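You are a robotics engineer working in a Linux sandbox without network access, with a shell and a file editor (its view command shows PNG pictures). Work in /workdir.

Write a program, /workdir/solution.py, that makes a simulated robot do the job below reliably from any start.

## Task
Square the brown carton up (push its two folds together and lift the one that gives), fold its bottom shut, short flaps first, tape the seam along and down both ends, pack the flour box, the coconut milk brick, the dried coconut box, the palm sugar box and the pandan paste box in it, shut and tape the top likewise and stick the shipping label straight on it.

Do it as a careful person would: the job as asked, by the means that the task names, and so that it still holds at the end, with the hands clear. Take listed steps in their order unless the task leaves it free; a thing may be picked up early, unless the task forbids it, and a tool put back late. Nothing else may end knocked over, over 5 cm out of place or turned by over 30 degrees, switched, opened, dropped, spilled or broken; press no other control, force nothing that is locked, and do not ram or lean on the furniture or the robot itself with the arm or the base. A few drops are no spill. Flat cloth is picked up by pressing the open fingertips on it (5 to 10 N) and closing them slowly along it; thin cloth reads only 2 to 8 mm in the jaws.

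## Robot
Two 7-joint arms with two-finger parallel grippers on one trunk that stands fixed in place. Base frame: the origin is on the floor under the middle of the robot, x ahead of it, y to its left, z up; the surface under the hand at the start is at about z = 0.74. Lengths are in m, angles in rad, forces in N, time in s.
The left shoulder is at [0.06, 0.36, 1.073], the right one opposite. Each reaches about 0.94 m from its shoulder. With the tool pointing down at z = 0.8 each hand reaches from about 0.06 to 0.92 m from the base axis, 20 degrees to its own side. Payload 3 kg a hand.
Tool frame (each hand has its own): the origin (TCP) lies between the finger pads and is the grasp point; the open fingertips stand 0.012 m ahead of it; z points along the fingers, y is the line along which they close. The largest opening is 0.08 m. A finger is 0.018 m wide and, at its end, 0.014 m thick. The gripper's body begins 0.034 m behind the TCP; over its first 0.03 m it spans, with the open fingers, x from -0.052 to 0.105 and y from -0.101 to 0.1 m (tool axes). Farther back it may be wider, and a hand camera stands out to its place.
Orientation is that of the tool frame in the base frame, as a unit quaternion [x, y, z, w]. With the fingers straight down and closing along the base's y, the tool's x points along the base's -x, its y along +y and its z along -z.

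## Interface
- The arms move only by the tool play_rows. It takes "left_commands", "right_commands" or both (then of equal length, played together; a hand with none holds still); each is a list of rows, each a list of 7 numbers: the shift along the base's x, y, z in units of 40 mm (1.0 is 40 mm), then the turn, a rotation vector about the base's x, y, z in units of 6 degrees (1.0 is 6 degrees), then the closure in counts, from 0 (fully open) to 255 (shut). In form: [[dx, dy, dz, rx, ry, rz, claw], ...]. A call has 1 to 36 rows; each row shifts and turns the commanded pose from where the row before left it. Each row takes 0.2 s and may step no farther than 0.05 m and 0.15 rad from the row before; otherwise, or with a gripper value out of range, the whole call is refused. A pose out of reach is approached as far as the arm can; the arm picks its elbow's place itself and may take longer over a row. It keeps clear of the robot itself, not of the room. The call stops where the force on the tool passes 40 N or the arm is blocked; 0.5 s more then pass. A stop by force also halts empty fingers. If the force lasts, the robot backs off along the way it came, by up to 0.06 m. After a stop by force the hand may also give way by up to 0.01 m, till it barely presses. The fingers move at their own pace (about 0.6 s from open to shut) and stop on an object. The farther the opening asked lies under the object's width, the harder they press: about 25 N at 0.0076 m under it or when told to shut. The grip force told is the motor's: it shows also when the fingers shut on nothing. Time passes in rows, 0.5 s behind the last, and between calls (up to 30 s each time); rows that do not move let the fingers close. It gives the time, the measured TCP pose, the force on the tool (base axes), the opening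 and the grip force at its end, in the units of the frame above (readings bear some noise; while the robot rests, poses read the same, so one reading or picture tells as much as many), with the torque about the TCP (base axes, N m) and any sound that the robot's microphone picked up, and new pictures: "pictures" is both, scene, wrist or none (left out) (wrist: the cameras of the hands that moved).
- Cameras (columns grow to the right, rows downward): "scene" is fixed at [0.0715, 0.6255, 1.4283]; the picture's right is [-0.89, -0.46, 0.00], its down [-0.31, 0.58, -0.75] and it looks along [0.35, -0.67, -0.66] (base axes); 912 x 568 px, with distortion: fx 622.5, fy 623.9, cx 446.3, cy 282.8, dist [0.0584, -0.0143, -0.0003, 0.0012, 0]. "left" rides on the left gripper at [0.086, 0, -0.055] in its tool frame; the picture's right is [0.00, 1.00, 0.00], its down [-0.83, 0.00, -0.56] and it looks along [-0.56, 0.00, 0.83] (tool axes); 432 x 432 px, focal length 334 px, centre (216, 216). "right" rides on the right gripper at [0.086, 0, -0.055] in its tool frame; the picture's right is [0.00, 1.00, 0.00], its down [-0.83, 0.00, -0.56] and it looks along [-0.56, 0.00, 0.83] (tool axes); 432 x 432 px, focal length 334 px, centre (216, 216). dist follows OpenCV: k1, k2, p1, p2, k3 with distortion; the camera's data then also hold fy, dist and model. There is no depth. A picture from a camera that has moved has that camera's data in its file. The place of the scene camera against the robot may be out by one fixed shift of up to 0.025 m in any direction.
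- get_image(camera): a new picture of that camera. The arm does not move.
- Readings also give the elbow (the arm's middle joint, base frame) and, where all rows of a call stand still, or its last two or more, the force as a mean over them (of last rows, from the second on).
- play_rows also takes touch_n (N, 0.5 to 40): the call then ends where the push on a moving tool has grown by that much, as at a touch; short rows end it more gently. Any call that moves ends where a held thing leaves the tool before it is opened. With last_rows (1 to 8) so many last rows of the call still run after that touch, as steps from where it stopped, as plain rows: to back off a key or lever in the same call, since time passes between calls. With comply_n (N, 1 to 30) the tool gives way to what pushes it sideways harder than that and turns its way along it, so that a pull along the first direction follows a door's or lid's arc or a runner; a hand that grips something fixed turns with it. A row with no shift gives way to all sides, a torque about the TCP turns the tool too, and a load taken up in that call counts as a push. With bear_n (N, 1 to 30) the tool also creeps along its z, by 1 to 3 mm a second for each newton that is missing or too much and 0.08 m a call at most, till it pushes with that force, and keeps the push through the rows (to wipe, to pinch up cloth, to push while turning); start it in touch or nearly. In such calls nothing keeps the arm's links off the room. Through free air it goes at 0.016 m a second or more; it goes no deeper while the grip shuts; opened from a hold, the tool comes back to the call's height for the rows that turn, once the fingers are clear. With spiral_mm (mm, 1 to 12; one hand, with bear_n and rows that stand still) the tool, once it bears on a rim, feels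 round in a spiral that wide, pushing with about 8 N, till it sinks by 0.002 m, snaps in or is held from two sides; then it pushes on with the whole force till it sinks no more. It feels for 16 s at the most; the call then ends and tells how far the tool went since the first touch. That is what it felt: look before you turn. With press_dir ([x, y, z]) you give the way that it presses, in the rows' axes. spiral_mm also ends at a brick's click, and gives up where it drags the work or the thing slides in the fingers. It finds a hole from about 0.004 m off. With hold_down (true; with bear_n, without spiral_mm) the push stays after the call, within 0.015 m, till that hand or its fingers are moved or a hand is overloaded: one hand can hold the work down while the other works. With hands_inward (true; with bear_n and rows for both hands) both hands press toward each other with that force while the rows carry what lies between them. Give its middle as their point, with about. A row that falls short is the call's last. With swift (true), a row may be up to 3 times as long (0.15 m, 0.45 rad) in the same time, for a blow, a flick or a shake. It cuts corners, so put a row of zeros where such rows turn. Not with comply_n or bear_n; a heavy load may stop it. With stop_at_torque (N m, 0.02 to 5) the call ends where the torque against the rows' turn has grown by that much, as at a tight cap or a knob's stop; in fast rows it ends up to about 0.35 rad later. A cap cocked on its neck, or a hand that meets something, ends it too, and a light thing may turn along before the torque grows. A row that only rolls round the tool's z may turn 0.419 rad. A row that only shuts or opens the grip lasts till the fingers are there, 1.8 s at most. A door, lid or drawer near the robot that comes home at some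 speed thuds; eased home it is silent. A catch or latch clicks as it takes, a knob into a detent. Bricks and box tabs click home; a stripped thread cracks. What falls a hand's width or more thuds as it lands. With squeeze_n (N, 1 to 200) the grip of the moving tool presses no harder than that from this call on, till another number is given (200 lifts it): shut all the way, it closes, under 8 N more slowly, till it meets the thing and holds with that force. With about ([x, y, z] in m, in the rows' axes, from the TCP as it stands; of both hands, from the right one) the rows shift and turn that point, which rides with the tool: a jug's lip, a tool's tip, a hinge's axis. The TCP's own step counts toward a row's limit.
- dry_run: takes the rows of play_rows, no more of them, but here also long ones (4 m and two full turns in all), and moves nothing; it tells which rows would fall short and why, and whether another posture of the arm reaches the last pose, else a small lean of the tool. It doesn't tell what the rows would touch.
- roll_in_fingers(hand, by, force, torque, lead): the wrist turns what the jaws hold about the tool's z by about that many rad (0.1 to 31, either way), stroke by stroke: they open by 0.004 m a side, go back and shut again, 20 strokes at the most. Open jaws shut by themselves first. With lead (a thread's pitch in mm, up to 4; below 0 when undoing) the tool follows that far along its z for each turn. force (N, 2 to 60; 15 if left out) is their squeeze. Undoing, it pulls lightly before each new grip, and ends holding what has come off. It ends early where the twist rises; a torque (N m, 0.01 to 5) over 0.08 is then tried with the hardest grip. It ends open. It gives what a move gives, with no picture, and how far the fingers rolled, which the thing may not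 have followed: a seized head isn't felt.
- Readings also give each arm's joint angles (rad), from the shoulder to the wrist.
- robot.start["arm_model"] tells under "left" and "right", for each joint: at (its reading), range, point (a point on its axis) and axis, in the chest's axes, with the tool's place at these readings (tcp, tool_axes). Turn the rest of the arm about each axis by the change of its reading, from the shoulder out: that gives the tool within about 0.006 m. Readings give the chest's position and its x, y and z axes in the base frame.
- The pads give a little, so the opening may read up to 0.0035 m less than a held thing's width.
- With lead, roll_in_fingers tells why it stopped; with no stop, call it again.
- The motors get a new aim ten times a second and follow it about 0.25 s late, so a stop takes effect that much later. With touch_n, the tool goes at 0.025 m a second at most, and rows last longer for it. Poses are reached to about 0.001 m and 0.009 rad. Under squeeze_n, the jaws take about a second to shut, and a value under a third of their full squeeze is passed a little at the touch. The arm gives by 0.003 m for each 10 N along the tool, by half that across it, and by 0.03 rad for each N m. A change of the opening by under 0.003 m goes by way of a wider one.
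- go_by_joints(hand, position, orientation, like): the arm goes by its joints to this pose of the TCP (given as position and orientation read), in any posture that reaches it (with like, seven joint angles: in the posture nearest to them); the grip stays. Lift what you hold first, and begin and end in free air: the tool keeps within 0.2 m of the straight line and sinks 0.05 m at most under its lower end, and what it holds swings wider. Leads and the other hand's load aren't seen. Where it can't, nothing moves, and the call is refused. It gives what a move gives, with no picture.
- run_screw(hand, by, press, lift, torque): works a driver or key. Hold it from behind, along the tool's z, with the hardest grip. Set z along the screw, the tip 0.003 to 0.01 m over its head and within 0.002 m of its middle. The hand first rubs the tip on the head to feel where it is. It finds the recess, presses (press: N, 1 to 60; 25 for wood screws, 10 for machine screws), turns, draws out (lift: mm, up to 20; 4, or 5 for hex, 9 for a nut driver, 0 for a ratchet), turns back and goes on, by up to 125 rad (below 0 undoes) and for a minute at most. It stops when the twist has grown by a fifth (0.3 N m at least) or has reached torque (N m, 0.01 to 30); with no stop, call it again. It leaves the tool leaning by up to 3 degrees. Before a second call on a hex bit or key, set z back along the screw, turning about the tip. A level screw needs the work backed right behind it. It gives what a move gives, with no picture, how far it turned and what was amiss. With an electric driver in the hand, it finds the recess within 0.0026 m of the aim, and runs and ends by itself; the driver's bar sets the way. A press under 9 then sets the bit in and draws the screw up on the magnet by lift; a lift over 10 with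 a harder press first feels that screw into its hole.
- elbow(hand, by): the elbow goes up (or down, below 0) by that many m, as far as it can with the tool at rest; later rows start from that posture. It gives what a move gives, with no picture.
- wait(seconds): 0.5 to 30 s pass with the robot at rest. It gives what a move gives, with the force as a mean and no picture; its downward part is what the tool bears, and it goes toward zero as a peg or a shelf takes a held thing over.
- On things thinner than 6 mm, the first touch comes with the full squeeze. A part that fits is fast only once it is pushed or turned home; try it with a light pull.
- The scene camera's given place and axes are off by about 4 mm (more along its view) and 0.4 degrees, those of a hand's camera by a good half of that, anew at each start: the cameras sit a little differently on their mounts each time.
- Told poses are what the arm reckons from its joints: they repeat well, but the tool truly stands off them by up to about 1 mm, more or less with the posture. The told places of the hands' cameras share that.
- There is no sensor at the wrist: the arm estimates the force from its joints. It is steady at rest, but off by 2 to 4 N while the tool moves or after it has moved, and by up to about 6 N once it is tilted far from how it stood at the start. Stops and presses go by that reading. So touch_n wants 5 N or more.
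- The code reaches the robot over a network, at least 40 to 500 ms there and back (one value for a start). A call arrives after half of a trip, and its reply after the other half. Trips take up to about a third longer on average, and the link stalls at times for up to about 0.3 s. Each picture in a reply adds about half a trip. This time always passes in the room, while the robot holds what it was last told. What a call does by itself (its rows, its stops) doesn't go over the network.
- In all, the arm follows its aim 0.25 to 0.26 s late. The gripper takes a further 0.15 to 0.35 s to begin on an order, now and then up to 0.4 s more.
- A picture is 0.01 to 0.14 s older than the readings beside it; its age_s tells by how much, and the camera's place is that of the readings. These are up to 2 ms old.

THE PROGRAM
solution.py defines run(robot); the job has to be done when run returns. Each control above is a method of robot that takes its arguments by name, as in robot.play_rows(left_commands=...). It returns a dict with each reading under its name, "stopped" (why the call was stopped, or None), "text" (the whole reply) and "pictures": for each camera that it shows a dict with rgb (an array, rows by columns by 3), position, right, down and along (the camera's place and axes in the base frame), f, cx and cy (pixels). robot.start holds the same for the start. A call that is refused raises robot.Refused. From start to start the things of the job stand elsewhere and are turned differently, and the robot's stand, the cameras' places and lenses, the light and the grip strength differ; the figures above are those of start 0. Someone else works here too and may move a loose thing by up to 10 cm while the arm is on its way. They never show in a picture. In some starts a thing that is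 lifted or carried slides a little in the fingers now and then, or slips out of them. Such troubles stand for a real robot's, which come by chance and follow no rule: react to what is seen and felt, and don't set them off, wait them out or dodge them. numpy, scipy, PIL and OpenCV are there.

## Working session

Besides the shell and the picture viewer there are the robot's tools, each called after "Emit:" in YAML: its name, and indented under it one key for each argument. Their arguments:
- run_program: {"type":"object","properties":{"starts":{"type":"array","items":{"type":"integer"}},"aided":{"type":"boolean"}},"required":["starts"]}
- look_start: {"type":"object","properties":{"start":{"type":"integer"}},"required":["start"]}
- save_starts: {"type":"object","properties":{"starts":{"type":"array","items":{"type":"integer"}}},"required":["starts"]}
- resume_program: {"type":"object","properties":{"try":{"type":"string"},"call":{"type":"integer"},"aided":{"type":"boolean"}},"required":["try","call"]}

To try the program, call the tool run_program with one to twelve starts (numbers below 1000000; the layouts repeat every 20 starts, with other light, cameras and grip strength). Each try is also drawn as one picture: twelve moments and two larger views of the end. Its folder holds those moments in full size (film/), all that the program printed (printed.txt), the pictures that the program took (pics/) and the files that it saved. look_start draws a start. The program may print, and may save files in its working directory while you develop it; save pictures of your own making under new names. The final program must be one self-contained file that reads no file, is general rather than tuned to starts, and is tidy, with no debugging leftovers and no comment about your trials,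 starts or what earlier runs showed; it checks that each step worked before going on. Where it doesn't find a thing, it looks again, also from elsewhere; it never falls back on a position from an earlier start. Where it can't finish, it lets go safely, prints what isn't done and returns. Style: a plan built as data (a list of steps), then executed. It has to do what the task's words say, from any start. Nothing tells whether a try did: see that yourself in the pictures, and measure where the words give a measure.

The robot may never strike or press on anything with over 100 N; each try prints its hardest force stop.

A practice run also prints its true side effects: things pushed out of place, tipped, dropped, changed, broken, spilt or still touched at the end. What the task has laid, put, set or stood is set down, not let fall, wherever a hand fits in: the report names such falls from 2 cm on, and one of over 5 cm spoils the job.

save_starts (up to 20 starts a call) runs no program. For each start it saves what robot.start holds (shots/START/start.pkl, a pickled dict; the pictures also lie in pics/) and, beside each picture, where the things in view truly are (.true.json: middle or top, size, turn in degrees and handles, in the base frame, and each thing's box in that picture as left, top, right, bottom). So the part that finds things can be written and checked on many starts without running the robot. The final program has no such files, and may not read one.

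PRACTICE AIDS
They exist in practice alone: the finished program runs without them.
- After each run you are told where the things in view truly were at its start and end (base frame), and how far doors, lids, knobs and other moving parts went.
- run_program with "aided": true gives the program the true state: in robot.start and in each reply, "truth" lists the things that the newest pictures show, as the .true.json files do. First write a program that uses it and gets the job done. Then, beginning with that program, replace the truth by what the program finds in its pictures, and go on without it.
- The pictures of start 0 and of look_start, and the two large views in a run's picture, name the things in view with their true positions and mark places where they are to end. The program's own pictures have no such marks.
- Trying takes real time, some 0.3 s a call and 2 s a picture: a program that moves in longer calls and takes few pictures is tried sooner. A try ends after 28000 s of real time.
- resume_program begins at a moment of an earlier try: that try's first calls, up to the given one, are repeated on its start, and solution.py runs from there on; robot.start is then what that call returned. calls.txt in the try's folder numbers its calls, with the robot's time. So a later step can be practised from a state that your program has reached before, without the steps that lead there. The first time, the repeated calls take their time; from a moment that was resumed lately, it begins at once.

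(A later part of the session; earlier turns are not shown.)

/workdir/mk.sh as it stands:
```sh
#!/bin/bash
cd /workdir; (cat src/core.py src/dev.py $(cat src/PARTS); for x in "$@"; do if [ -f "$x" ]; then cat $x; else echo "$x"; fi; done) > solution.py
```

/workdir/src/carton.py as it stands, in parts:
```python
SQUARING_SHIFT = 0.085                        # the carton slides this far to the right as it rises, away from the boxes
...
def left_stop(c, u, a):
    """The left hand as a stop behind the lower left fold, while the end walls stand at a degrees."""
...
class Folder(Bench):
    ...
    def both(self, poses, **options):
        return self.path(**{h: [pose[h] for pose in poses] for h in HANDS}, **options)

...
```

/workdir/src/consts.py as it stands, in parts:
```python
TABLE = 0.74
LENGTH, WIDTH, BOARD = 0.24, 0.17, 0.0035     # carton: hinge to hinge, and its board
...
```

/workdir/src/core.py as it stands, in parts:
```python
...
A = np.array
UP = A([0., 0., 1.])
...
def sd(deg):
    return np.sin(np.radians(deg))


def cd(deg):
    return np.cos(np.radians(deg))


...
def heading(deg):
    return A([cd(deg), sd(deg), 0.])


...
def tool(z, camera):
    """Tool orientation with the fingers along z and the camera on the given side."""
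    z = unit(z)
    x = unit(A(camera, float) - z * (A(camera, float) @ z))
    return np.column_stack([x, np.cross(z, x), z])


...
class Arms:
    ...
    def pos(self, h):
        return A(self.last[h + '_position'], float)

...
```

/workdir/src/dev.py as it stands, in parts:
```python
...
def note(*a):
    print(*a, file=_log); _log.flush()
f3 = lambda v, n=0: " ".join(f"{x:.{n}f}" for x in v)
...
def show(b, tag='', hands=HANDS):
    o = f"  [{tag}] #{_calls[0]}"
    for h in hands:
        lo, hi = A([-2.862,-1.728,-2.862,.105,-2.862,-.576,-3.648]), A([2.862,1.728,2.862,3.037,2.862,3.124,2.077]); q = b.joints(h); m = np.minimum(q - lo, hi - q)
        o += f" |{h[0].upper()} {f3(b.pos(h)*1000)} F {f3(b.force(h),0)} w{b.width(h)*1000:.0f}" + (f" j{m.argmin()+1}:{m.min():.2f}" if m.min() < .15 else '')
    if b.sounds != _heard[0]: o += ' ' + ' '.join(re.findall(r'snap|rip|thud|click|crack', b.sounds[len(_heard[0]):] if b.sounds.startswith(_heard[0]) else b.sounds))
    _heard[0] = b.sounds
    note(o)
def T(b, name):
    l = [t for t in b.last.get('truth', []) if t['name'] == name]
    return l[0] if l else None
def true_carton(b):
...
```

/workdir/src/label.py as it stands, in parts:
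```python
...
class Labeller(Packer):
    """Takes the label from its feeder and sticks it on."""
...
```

Emit:
run_program:
  starts: [0,4,19]
  aided: true

```text
start 0: the program ran to its end; ended at 219 s after 62 calls; force stops 0; side effects: kit carton left bottom is still touched; kit carton right bottom is still touched; picture: runs/054_start0/film.png
truly, at the start (base frame, m): brown carton middle [0.381, 0.005, 0.742], turned -93.0 degrees; flour box middle [0.417, 0.195, 0.76], turned -4.0 degrees; brown carton inside top [0.336, 0.007, 0.828], turned -93.0 degrees; coconut milk brick middle [0.331, 0.293, 0.758], turned -34.0 degrees; dried coconut box middle [0.582, -0.023, 0.759], turned -81.0 degrees; palm sugar box middle [0.593, -0.243, 0.757], turned -92.0 degrees; pandan paste box middle [0.42, 0.302, 0.757], turned 89.0 degrees; shipping label middle [0.65, 0.249, 0.815], turned -60.0 degrees; carton leaflet middle [0.766, -0.047, 0.873], turned -90.0 degrees; wooden pusher middle [0.453, 0.425, 0.781], turned -90.0 degrees; brown carton back top flap middle [0.465, -0.17, 0.752], turned to 0.0 degrees (shut 90.0, open 0.0); label feeder middle [0.672, 0.262, 0.777], turned -60.0 degrees; red tape gun middle [0.522, -0.385, 0.769], turned -2.0 degrees; crank handle middle [0.34, 0.476, 0.753], turned 0.0 degrees; brown carton front top flap middle [0.475, 0.0, 0.742], turned to 0.0 degrees (shut 90.0, open 0.0); brown carton back wall middle [0.372, -0.165, 0.752], turned to 178.0 degrees (shut 90.0, open 0.0)
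truly, at the end (base frame, m): brown carton middle [0.356, -0.07, 0.876], turned -91.0 degrees; flour box middle [0.417, 0.195, 0.76], turned -4.0 degrees; brown carton inside top [0.443, -0.071, 0.921], turned -91.0 degrees; coconut milk brick middle [0.331, 0.293, 0.758], turned -34.0 degrees; dried coconut box middle [0.582, -0.023, 0.759], turned -81.0 degrees; pandan paste box middle [0.42, 0.302, 0.757], turned 89.0 degrees; shipping label middle [0.65, 0.249, 0.815], turned -60.0 degrees; brown carton front bottom flap middle [0.356, -0.07, 0.97], turned to 0.1 degrees (shut 90.0, open 0.0); brown carton left bottom flap middle [0.443, 0.007, 0.922], turned to 91.0 degrees (shut 90.0, open 0.0); brown carton right bottom flap middle [0.442, -0.15, 0.923], turned to 90.8 degrees (shut 90.0, open 0.0); brown carton back bottom flap middle [0.53, -0.074, 0.97], turned to 0.0 degrees (shut 90.0, open 0.0); brown carton left wall middle [0.444, 0.05, 0.876], turned to 89.3 degrees (shut 90.0, open 0.0); brown carton right wall middle [0.442, -0.194, 0.876], turned to 89.4 degrees (shut 90.0, open 0.0); brown carton back wall middle [0.53, -0.074, 0.876], turned to 90.6 degrees (shut 90.0, open 0.0); brown carton front top flap middle [0.358, -0.07, 0.783], turned to 2.6 degrees (shut 90.0, open 0.0); brown carton left top flap middle [0.444, 0.05, 0.787], turned to -0.0 degrees (shut 90.0, open 0.0)
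truly, parts that move: brown carton back top flap turns from 90 (shut) to 0 (open) degrees: 0 at the start, 0 to 0 on the way, 0 at the end; brown carton front top flap turns from 90 (shut) to 0 (open) degrees: 0 at the start, 0 to 3.1 on the way, 2.6 at the end; brown carton back wall turns from 90 (shut) to 0 (open) degrees: 178 at the start, 47 to 178 on the way, 90.6 at the end; brown carton left wall turns from 90 (shut) to 0 (open) degrees: 2 at the start, 2 to 133 on the way, 89.3 at the end; brown carton left top flap turns from 90 (shut) to 0 (open) degrees: 0 at the start, 0 to 0 on the way, -0 at the end; brown carton back bottom flap turns from 90 (shut) to 0 (open) degrees: 0 at the start, 0 to 0 on the way, 0 at the end; brown carton left bottom flap turns from 90 (shut) to 0 (open) degrees: 0 at the start, 0 to 111.3 on the way, 91 at the end; brown carton right wall turns from 90 (shut) to 0 (open) degrees: 2 at the start, 2 to 118.7 on the way, 89.4 at the end
fold the long bottom flaps: stopped in row 11 (right hand): the arm was blocked

start 4: the program crashed; ended at 59 s after 17 calls; force stops 2, the hardest at 40 N; side effects: kit carton right is still touched; kit carton left is still touched; picture: runs/054_start4/film.png
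truly, at the start (base frame, m): brown carton middle [0.518, -0.103, 0.742], turned -90.0 degrees; flour box middle [0.556, 0.106, 0.76], turned 20.0 degrees; brown carton inside top [0.473, -0.103, 0.828], turned -90.0 degrees; coconut milk brick middle [0.492, 0.274, 0.758], turned -14.0 degrees; dried coconut box middle [0.75, 0.028, 0.759], turned -112.0 degrees; palm sugar box middle [0.741, -0.165, 0.757], turned 2.0 degrees; pandan paste box middle [0.663, 0.21, 0.757], turned -151.0 degrees; shipping label middle [0.79, 0.185, 0.815], turned -59.0 degrees; wooden pusher middle [0.603, 0.325, 0.781], turned -90.0 degrees; brown carton back top flap middle [0.612, -0.273, 0.752], turned to 0.0 degrees (shut 90.0, open 0.0); brown carton front top flap middle [0.612, -0.103, 0.742], turned to 0.0 degrees (shut 90.0, open 0.0); brown carton back wall middle [0.518, -0.273, 0.752], turned to 178.0 degrees (shut 90.0, open 0.0); brown carton left top flap middle [0.608, -0.068, 0.749], turned to 0.0 degrees (shut 90.0, open 0.0); crank handle middle [0.49, 0.376, 0.753], turned 0.0 degrees; carton leaflet middle [0.932, -0.185, 0.873], turned -90.0 degrees; brown carton left wall middle [0.518, -0.068, 0.749], turned to 2.0 degrees (shut 90.0, open 0.0)
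truly, at the end (base frame, m): brown carton middle [0.519, -0.099, 0.744], turned -90.0 degrees; flour box middle [0.556, 0.106, 0.76], turned 20.0 degrees; brown carton inside top [0.474, -0.098, 0.83], turned -90.0 degrees; coconut milk brick middle [0.492, 0.274, 0.758], turned -14.0 degrees; dried coconut box middle [0.75, 0.028, 0.759], turned -112.0 degrees; palm sugar box middle [0.741, -0.165, 0.757], turned 2.0 degrees; pandan paste box middle [0.663, 0.21, 0.757], turned -151.0 degrees; shipping label middle [0.79, 0.185, 0.815], turned -59.0 degrees; brown carton left wall middle [0.519, -0.05, 0.791], turned to 31.2 degrees (shut 90.0, open 0.0); brown carton right wall middle [0.518, -0.292, 0.791], turned to 31.2 degrees (shut 90.0, open 0.0); brown carton left top flap middle [0.609, -0.05, 0.791], turned to 0.0 degrees (shut 90.0, open 0.0); brown carton left bottom flap middle [0.429, -0.05, 0.791], turned to 0.0 degrees (shut 90.0, open 0.0); brown carton back wall middle [0.519, -0.243, 0.838], turned to 148.8 degrees (shut 90.0, open 0.0); brown carton right bottom flap middle [0.429, -0.292, 0.791], turned to -0.0 degrees (shut 90.0, open 0.0); brown carton right top flap middle [0.608, -0.292, 0.791], turned to -0.0 degrees (shut 90.0, open 0.0); brown carton back bottom flap middle [0.425, -0.243, 0.838], turned to 0.0 degrees (shut 90.0, open 0.0)
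truly, parts that move: brown carton back top flap turns from 90 (shut) to 0 (open) degrees: 0 at the start, 0 to 0 on the way, 0 at the end; brown carton front top flap turns from 90 (shut) to 0 (open) degrees: 0 at the start, 0 to 0 on the way, 0 at the end; brown carton back wall turns from 90 (shut) to 0 (open) degrees: 178 at the start, 148 to 178 on the way, 148.8 at the end; brown carton left top flap turns from 90 (shut) to 0 (open) degrees: 0 at the start, 0 to 0 on the way, 0 at the end; brown carton left wall turns from 90 (shut) to 0 (open) degrees: 2 at the start, 2 to 32 on the way, 31.2 at the end; brown carton left bottom flap turns from 90 (shut) to 0 (open) degrees: 0 at the start, 0 to 0 on the way, 0 at the end; brown carton front bottom flap turns from 90 (shut) to 0 (open) degrees: 0 at the start, 0 to 0 on the way, 0 at the end; brown carton back bottom flap turns from 90 (shut) to 0 (open) degrees: 0 at the start, 0 to 0 on the way, 0 at the end
push the folds together: stopped in row 10 (left hand): the force on the tool passed its limit at 40 N (the readings are from after the stop)
Traceback (most recent call last):
  File "solution.py", line 1265, in run
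    getattr(worker, skill)(*arguments)
    ~~~~~~~~~~~~~~~~~~~~~~^^^^^^^^^^^^
  File "solution.py", line 788, in push_folds_together
    self.both([swing(a, np.interp(a, [30, 90], [0, SQUARING_SHIFT]), a) for a in range(13, 107, 3)], hold=1)
    ~~~~~~~~~^^^^^^^^^^^^^^^^^^^^^^^^^^^^^^^^^^^^^^^^^^^^^^^^^^^^^^^^^^^^^^^^^^^^^^^^^^^^^^^^^^^^^^^^^^^^^^^
  File "solution.py", line 741, in both
    return self.path(**{h: [pose[h] for pose in poses] for h in HANDS}, **options)
           ~~~~~~~~~^^^^^^^^^^^^^^^^^^^^^^^^^^^^^^^^^^^^^^^^^^^^^^^^^^^^^^^^^^^^^^
  File "solution.py", line 164, in path
    raise (Slipped if slipped else Trouble)(why)
<run_path>.Trouble: stopped in row 10 (left hand): the force on the tool passed its limit at 40 N (the readings are from after the stop); the commanded pose is now the measured one

During handling of the above exception, another exception occurred:

Traceback (most recent call last):
  File "solution.py", line 1270, in run
    worker.recover()
    ~~~~~~~~~~~~~~^^
  File "solution.py", line 1222, in recover
    self.grip(h, claw(min(0.08, self.width(h) + 0.015)))
    ~~~~~~~~~^^^^^^^^^^^^^^^^^^^^^^^^^^^^^^^^^^^^^^^^^^^
  File "solution.py", line 183, in grip
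    return self.go(h, None, None, c, **kw)
           ~~~~~~~^^^^^^^^^^^^^^^^^^^^^^^^
  File "solution.py", line 177, in go
    return self.path(**{h: [(p, R) if c is None else (p, R, c)]}, **kw)
           ~~~~~~~~~^^^^^^^^^^^^^^^^^^^^^^^^^^^^^^^^^^^^^^^^^^^^^^^^^^^
  File "solution.py", line 164, in path
    raise (Slipped if slipped else Trouble)(why)
<run_path>.Trouble: stopped in row 1 (left hand): the force on the tool passed its limit at 40 N (the readings are from after the stop); the commanded pose is now the measured one

start 19: the program ran to its end; ended at 58 s after 20 calls; force stops 1, the hardest at 40 N; side effects: none; picture: runs/054_start19/film.png
truly, at the start (base frame, m): brown carton middle [0.428, -0.069, 0.742], turned -78.0 degrees; flour box middle [0.382, 0.12, 0.76], turned 167.0 degrees; brown carton inside top [0.384, -0.078, 0.828], turned -78.0 degrees; coconut milk brick middle [0.344, 0.301, 0.758], turned -98.0 degrees; dried coconut box middle [0.618, 0.044, 0.759], turned 98.0 degrees; palm sugar box middle [0.639, -0.223, 0.757], turned 92.0 degrees; pandan paste box middle [0.47, 0.244, 0.757], turned 116.0 degrees; shipping label middle [0.575, 0.264, 0.815], turned -104.0 degrees; label feeder middle [0.6, 0.257, 0.777], turned -104.0 degrees; wooden pusher middle [0.453, 0.375, 0.781], turned -90.0 degrees; brown carton back top flap middle [0.555, -0.215, 0.752], turned to 0.0 degrees (shut 90.0, open 0.0); carton leaflet middle [0.779, -0.113, 0.873], turned -90.0 degrees; brown carton back wall middle [0.464, -0.235, 0.752], turned to 178.0 degrees (shut 90.0, open 0.0); red tape gun middle [0.494, -0.42, 0.769], turned 9.0 degrees; crank handle middle [0.34, 0.426, 0.753], turned 0.0 degrees; grater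 frame middle [0.523, 0.61, 0.812], turned -90.0 degrees
truly, at the end (base frame, m): brown carton middle [0.418, -0.035, 0.742], turned -78.0 degrees; flour box middle [0.378, 0.13, 0.76], turned 173.0 degrees; brown carton inside top [0.375, -0.045, 0.828], turned -78.0 degrees; coconut milk brick middle [0.344, 0.301, 0.758], turned -98.0 degrees; dried coconut box middle [0.618, 0.044, 0.759], turned 98.0 degrees; palm sugar box middle [0.639, -0.223, 0.757], turned 92.0 degrees; pandan paste box middle [0.47, 0.244, 0.757], turned 116.0 degrees; shipping label middle [0.575, 0.264, 0.815], turned -104.0 degrees; brown carton left wall middle [0.411, -0.001, 0.752], turned to 4.3 degrees (shut 90.0, open 0.0); red tape gun middle [0.496, -0.436, 0.769], turned 8.0 degrees; brown carton right wall middle [0.46, -0.236, 0.748], turned to 4.3 degrees (shut 90.0, open 0.0); brown carton left top flap middle [0.499, 0.018, 0.752], turned to 0.3 degrees (shut 90.0, open 0.0); brown carton left bottom flap middle [0.323, -0.019, 0.752], turned to -0.1 degrees (shut 90.0, open 0.0); brown carton back wall middle [0.453, -0.201, 0.758], turned to 175.7 degrees (shut 90.0, open 0.0); brown carton right top flap middle [0.548, -0.218, 0.749], turned to 0.7 degrees (shut 90.0, open 0.0); brown carton right bottom flap middle [0.372, -0.254, 0.748], turned to 0.4 degrees (shut 90.0, open 0.0)
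truly, parts that move: brown carton back top flap turns from 90 (shut) to 0 (open) degrees: 0 at the start, -0.5 to 0 on the way, -0.4 at the end; brown carton back wall turns from 90 (shut) to 0 (open) degrees: 178 at the start, 151.4 to 178 on the way, 175.7 at the end; brown carton left wall turns from 90 (shut) to 0 (open) degrees: 2 at the start, 2 to 28.6 on the way, 4.3 at the end; brown carton left bottom flap turns from 90 (shut) to 0 (open) degrees: 0 at the start, -0.1 to 0 on the way, -0.1 at the end; brown carton front bottom flap turns from 90 (shut) to 0 (open) degrees: 0 at the start, 0 to 0 on the way, 0 at the end; brown carton back bottom flap turns from 90 (shut) to 0 (open) degrees: 0 at the start, 0 to 0 on the way, -0 at the end; brown carton left top flap turns from 90 (shut) to 0 (open) degrees: 0 at the start, 0 to 0.3 on the way, 0.3 at the end; brown carton front top flap turns from 90 (shut) to 0 (open) degrees: 0 at the start, 0 to 0 on the way, 0 at the end
push the folds together: stopped in row 9 (left hand): the force on the tool passed its limit at 40 N (the readings are from after the stop)
```

```bash
cd /workdir; ./lg2 054 . 200 150 | grep -v "err .* z [0-9]* (s4)" | sed 's/ #[0-9]*//' | head -120
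```

```text
== 054_start0
0 find everything t=0 real=0
   carton 0.39 @ 379 5 -93 err -2.2 -0.2 -0.0  bW=178 lW=2 (s2)
front 0.253 back 0.669
1 push the folds together t=9 real=40
   carton 0.49 @ 380 3 -93 err -1.3 -2.3 -0.3  bW=178 lW=2 rW=2 (s6)
  [beside] |L 387 137 755 F -2 0 -1 w46 |R 362 -301 756 F 1 -0 0 w46
STOPPED stopped in row 8 (right hand): the force on the tool changed by as much as was asked
  [touch] |L 387 138 755 F -1 1 -1 w46 |R 362 -290 756 F 1 -1 -1 w46
  [given] |L 388 146 755 F 0 24 1 w46 |R 362 -280 768 F 1 -24 1 w46
  [risen] |L 386 102 764 F -1 4 -2 w46 |R 370 -156 899 F 2 -4 2 w46
   shear 54 0.13 0.11 0.18 0.16 0.15 0.17 0.20 0.22 0.41 0.22 0.19 0.12 0.13 0.15 0.16
   carton 0.41 @ 375 -84 -93 err -1.1 2.0 0.4  bW=126 lW=54 (s7)
2 set the carton square t=86 real=161
  [vee] |L 381 52 755 F 0 2 0 w46 |R 366 -292 881 F 2 -1 2 w34
  [112] |L 384 104 764 F -1 1 -1 w46 |R 372 -154 910 F 2 -3 2 w34
  [133] |L 413 98 1040 F -1 1 -1 w46 |R 374 -92 876 F 1 -0 1 w34
   shear 90 0.13 0.14 0.14 0.12 0.10 0.12 0.13 0.25 0.35
   carton 0.35 @ 374 -84 -92 err -1.3 2.0 0.3 z 89 up 0.00 res 1 rW=89 (s8)
3 turn it bottom up t=142 real=247
   carton 0.28 @ 372 -86 -92 err -3.4 -0.7 0.3 !! z 89 up 0.00 res 1 rW=89 (s10)
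   spot 450 -70 room 15
  [clamp] |L 368 54 848 F -3 8 -0 w30 |R 355 -223 850 F 3 -7 2 w30 j4:0.14
  [turned] |L 471 69 902 F -4 7 -2 w30 |R 469 -208 904 F 5 -8 1 w30
  [down] |L 471 69 890 F -4 8 0 w30 |R 470 -208 892 F 4 -7 2 w30
4 fold the short bottom flaps t=167 real=285
   carton 0.33 @ 448 -70 -90 err -1.3 -0.6 0.7 z 136 up -1.00 res 1 rW=89 (s12)
  [tucked] |L 449 30 928 F -2 -2 6 w30 |R 448 -168 929 F 2 2 6 w30
5 fold the long bottom flaps t=200 real=337
   carton 0.34 @ 447 -70 -91 err -2.2 -0.4 -0.3 z 136 up -1.00 res 1 rW=90 lB=67 rB=66 (s14)
  [straddle] |L 396 -69 935 F 2 -1 2 w80 |R 592 -238 1079 F 2 1 -0 w0
STOPPED stopped in row 11 (right hand): the arm was blocked
TROUBLE ['fold_long_flaps:911', 'path:164'] stopped in row 11 (right hand): the arm was blocked
  [trouble] |L 396 -68 936 F 0 -0 1 w80 |R 592 -237 1080 F 3 -0 -1 w0
== 054_start4
0 find everything t=0 real=0
   carton 0.44 @ 517 -104 -90 err -0.8 -1.3 0.0  lW=2 (s2)
front 0.399 back 0.837
1 push the folds together t=11 real=43
   carton 0.49 @ 519 -104 -90 err 0.5 -1.3 0.0  bW=178 lW=2 rW=2 (s6)
  [beside] |L 519 31 755 F -1 -2 0 w46 |R 518 -408 756 F -1 1 -0 w46
STOPPED stopped in row 10 (right hand): the force on the tool changed by as much as was asked
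  [touch] |L 519 33 755 F -1 0 2 w46 |R 518 -395 757 F -1 -0 -0 w46
  [given] |L 520 41 754 F -2 16 3 w46 |R 518 -386 768 F -1 -20 -0 w46
STOPPED stopped in row 10 (left hand): the force on the tool passed its limit at 40 N
TROUBLE ['push_folds_together:788', 'both:741', 'path:164'] stopped in row 10 (left hand): the force on the tool passed its limit at 40 N
  [trouble] |L 519 30 754 F -4 5 4 w46 |R 518 -372 847 F -2 -3 2 w46
STOPPED stopped in row 1 (left hand): the force on the tool passed its limit at 40 N
  File "solution.py", line 164, in path
== 054_start19
0 find everything t=0 real=0
   carton 0.48 @ 428 -70 -78 err 0.0 -0.6 -0.0  bW=178 lW=2 (s2)
front 0.254 back 0.684
1 push the folds together t=9 real=38
   carton 0.35 @ 428 -67 -78 err 0.4 1.7 -0.1  bW=178 lW=2 rW=2 (s6)
  [beside] |L 400 64 754 F -2 2 0 w46 |R 492 -364 757 F -0 2 2 w46
STOPPED stopped in row 9 (right hand): the force on the tool changed by as much as was asked
  [touch] |L 400 67 754 F -1 1 -0 w46 |R 488 -352 757 F -0 -0 1 w46
  [given] |L 398 74 753 F -5 20 2 w46 |R 486 -344 768 F 4 -22 2 w46
STOPPED stopped in row 9 (left hand): the force on the tool passed its limit at 40 N
TROUBLE ['push_folds_together:788', 'both:741', 'path:164'] stopped in row 9 (left hand): the force on the tool passed its limit at 40 N
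  [trouble] |L 399 70 753 F -2 3 1 w46 |R 485 -330 838 F 0 -3 1 w46
```

```bash
cd /workdir; cat > exp/s1.py <<'E'
def run(robot):
    b = Labeller(robot); LIMIT[:] = [60, 300]
    c = A([0.519, -0.104, TABLE]); u = heading(-90)
    fold = A([0.518, -0.395, 0.757]) + b.R['right'] @ A([-0.009, 0, 0.006]) - u * 0.003
    b.p['left'] = left_stop(c, u, 13)[0] - u * 0.0; b.p['left'] = b.pos('left') + u * 0.008; b.p['right'] = b.pos('right') - u * 0.008
    def swing(a, shift):
        lean = np.interp(a, [10, 60, 120], [-8, -5, 0]); Ra = tool(-u * sd(lean) - UP * cd(lean), u)
        at = fold + u * (shift + WIDTH * (cd(a) - cd(2))) + UP * WIDTH * (sd(a) - sd(2))
        return {'left': left_stop(c + u * shift, u, a), 'right': (at - Ra @ A([-0.009, 0, 0.006]), Ra)}
    for a in range(13, 56, 3):
        try: b.both([swing(a, np.interp(a, [30, 90], [0, SQUARING_SHIFT]))], pictures='scene')
        except Trouble: break
        show(b, a); note('      ', T(b, 'brown carton')['centre'], true_carton(b)[1], f3((b.pos('left') - b.p['left']) * 1000), '|', f3((b.pos('right') - b.p['right']) * 1000))
E
./mk.sh exp/s1.py
```

```text
(no output)
```

Emit:
resume_program:
  try: "054_start4"
  call: 15
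  aided: true

```text
start 4: the program ran to its end; ended at 68 s after 10 calls; force stops 1, the hardest at 40 N; side effects: kit carton right is still touched; kit carton left is still touched; picture: runs/055_start4/film.png
truly, at the start (base frame, m): brown carton middle [0.518, -0.103, 0.742], turned -90.0 degrees; flour box middle [0.556, 0.106, 0.76], turned 20.0 degrees; brown carton inside top [0.473, -0.103, 0.828], turned -90.0 degrees; coconut milk brick middle [0.492, 0.274, 0.758], turned -14.0 degrees; dried coconut box middle [0.75, 0.028, 0.759], turned -112.0 degrees; palm sugar box middle [0.741, -0.165, 0.757], turned 2.0 degrees; pandan paste box middle [0.663, 0.21, 0.757], turned -151.0 degrees; shipping label middle [0.79, 0.185, 0.815], turned -59.0 degrees; wooden pusher middle [0.603, 0.325, 0.781], turned -90.0 degrees; brown carton back top flap middle [0.612, -0.273, 0.752], turned to 0.0 degrees (shut 90.0, open 0.0); brown carton front top flap middle [0.612, -0.103, 0.742], turned to 0.0 degrees (shut 90.0, open 0.0); brown carton back wall middle [0.518, -0.273, 0.752], turned to 178.0 degrees (shut 90.0, open 0.0); brown carton left top flap middle [0.608, -0.068, 0.749], turned to 0.0 degrees (shut 90.0, open 0.0); crank handle middle [0.49, 0.376, 0.753], turned 0.0 degrees; carton leaflet middle [0.932, -0.185, 0.873], turned -90.0 degrees; brown carton left wall middle [0.518, -0.068, 0.749], turned to 2.0 degrees (shut 90.0, open 0.0)
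truly, at the end (base frame, m): brown carton middle [0.517, -0.108, 0.742], turned -90.0 degrees; flour box middle [0.556, 0.106, 0.76], turned 20.0 degrees; coconut milk brick middle [0.492, 0.274, 0.758], turned -14.0 degrees; dried coconut box middle [0.75, 0.028, 0.759], turned -112.0 degrees; pandan paste box middle [0.663, 0.21, 0.757], turned -151.0 degrees; shipping label middle [0.79, 0.185, 0.815], turned -59.0 degrees; brown carton left wall middle [0.517, -0.053, 0.798], turned to 38.4 degrees (shut 90.0, open 0.0); brown carton right wall middle [0.518, -0.296, 0.796], turned to 38.4 degrees (shut 90.0, open 0.0); brown carton left bottom flap middle [0.427, -0.053, 0.798], turned to 0.0 degrees (shut 90.0, open 0.0); brown carton back wall middle [0.518, -0.241, 0.852], turned to 141.6 degrees (shut 90.0, open 0.0); brown carton right bottom flap middle [0.428, -0.296, 0.796], turned to -0.0 degrees (shut 90.0, open 0.0); brown carton right top flap middle [0.608, -0.295, 0.796], turned to -0.0 degrees (shut 90.0, open 0.0); brown carton back bottom flap middle [0.424, -0.241, 0.852], turned to 0.0 degrees (shut 90.0, open 0.0); brown carton back top flap middle [0.612, -0.24, 0.852], turned to 0.0 degrees (shut 90.0, open 0.0); brown carton front top flap middle [0.611, -0.108, 0.742], turned to 0.1 degrees (shut 90.0, open 0.0); brown carton front bottom flap middle [0.424, -0.108, 0.742], turned to 0.3 degrees (shut 90.0, open 0.0)
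truly, parts that move: brown carton back top flap turns from 90 (shut) to 0 (open) degrees: 0 at the start, 0 to 0 on the way, 0 at the end; brown carton front top flap turns from 90 (shut) to 0 (open) degrees: 0 at the start, 0 to 0.1 on the way, 0.1 at the end; brown carton back wall turns from 90 (shut) to 0 (open) degrees: 178 at the start, 141.6 to 178 on the way, 141.6 at the end; brown carton left top flap turns from 90 (shut) to 0 (open) degrees: 0 at the start, 0 to 0 on the way, 0 at the end; brown carton left wall turns from 90 (shut) to 0 (open) degrees: 2 at the start, 2 to 38.4 on the way, 38.4 at the end; brown carton left bottom flap turns from 90 (shut) to 0 (open) degrees: 0 at the start, 0 to 0 on the way, 0 at the end; brown carton front bottom flap turns from 90 (shut) to 0 (open) degrees: 0 at the start, 0 to 0.3 on the way, 0.3 at the end; brown carton back bottom flap turns from 90 (shut) to 0 (open) degrees: 0 at the start, 0 to 0 on the way, 0 at the end
```

```bash
cd /workdir; ./lg2 055 . 40 150 | paste - - | sed 's/ #[0-9]*//; s/ w46//g; s/  */ /g'
```

```text
== 055_start4	 [13] |L 518 34 754 F 1 7 -0 |R 518 -391 789 F -0 -6 -2
 [0.517, -0.095, 0.744] lW=10 -1 4 -0 | -0 -3 -1	 [16] |L 518 34 754 F 0 8 -2 |R 518 -389 799 F -1 -7 -2
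 [0.517, -0.095, 0.747] lW=11 -1 4 -0 | 0 -3 1	 [19] |L 518 35 754 F -1 9 0 |R 518 -387 807 F 0 -10 -1
 [0.517, -0.095, 0.746] lW=14 -1 4 -0 | 0 -4 0	 [22] |L 518 34 754 F 0 7 -0 |R 518 -384 815 F -1 -8 -2
 [0.518, -0.096, 0.744] lW=20 -1 3 -0 | 0 -4 1	 [25] |L 518 34 754 F -1 8 -1 |R 518 -379 823 F 0 -7 -1
 [0.518, -0.096, 0.742] lW=25 -1 3 -1 | 0 -2 1	 [28] |L 518 34 754 F -1 8 -0 |R 518 -375 831 F -0 -7 0
 [0.517, -0.096, 0.742] lW=28 -1 3 -0 | 0 -3 0	 [31] |L 518 33 754 F -1 8 -1 |R 518 -372 839 F -0 -6 -0
 [0.518, -0.097, 0.742] lW=31 -1 4 -1 | 0 -3 1	 [34] |L 518 29 754 F -2 8 -0 |R 518 -371 847 F -0 -6 2
 [0.518, -0.101, 0.742] lW=34 -1 4 -1 | 0 -3 1	 [37] |L 518 25 754 F 1 8 0 |R 518 -371 854 F 1 -6 3
 [0.517, -0.106, 0.742] lW=37 -1 4 -0 | 0 -3 1	STOPPED stopped in row 1 (left hand): the force on the tool passed its limit at 40 N
```

```bash
cd /workdir; ls; wc -l src/*.py; nproc
```

```text
__pycache__
bk.py
ed.py
exp
geo.py
kin.py
layouts.pk
lg
lg2
lgs
mk.sh
mk20
mock.py
mont.py
pics
pm.py
reach.py
runs
shots
solution.py
src
start0
tools.py
vt.py
vt1.py
vt2.py
vt3.py
  183 src/bench.py
  229 src/carton.py
   15 src/consts.py
  189 src/core.py
   75 src/dev.py
   85 src/label.py
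  100 src/pack.py
   52 src/plan.py
  118 src/tape.py
  229 src/vision.py
 1275 total
2
```

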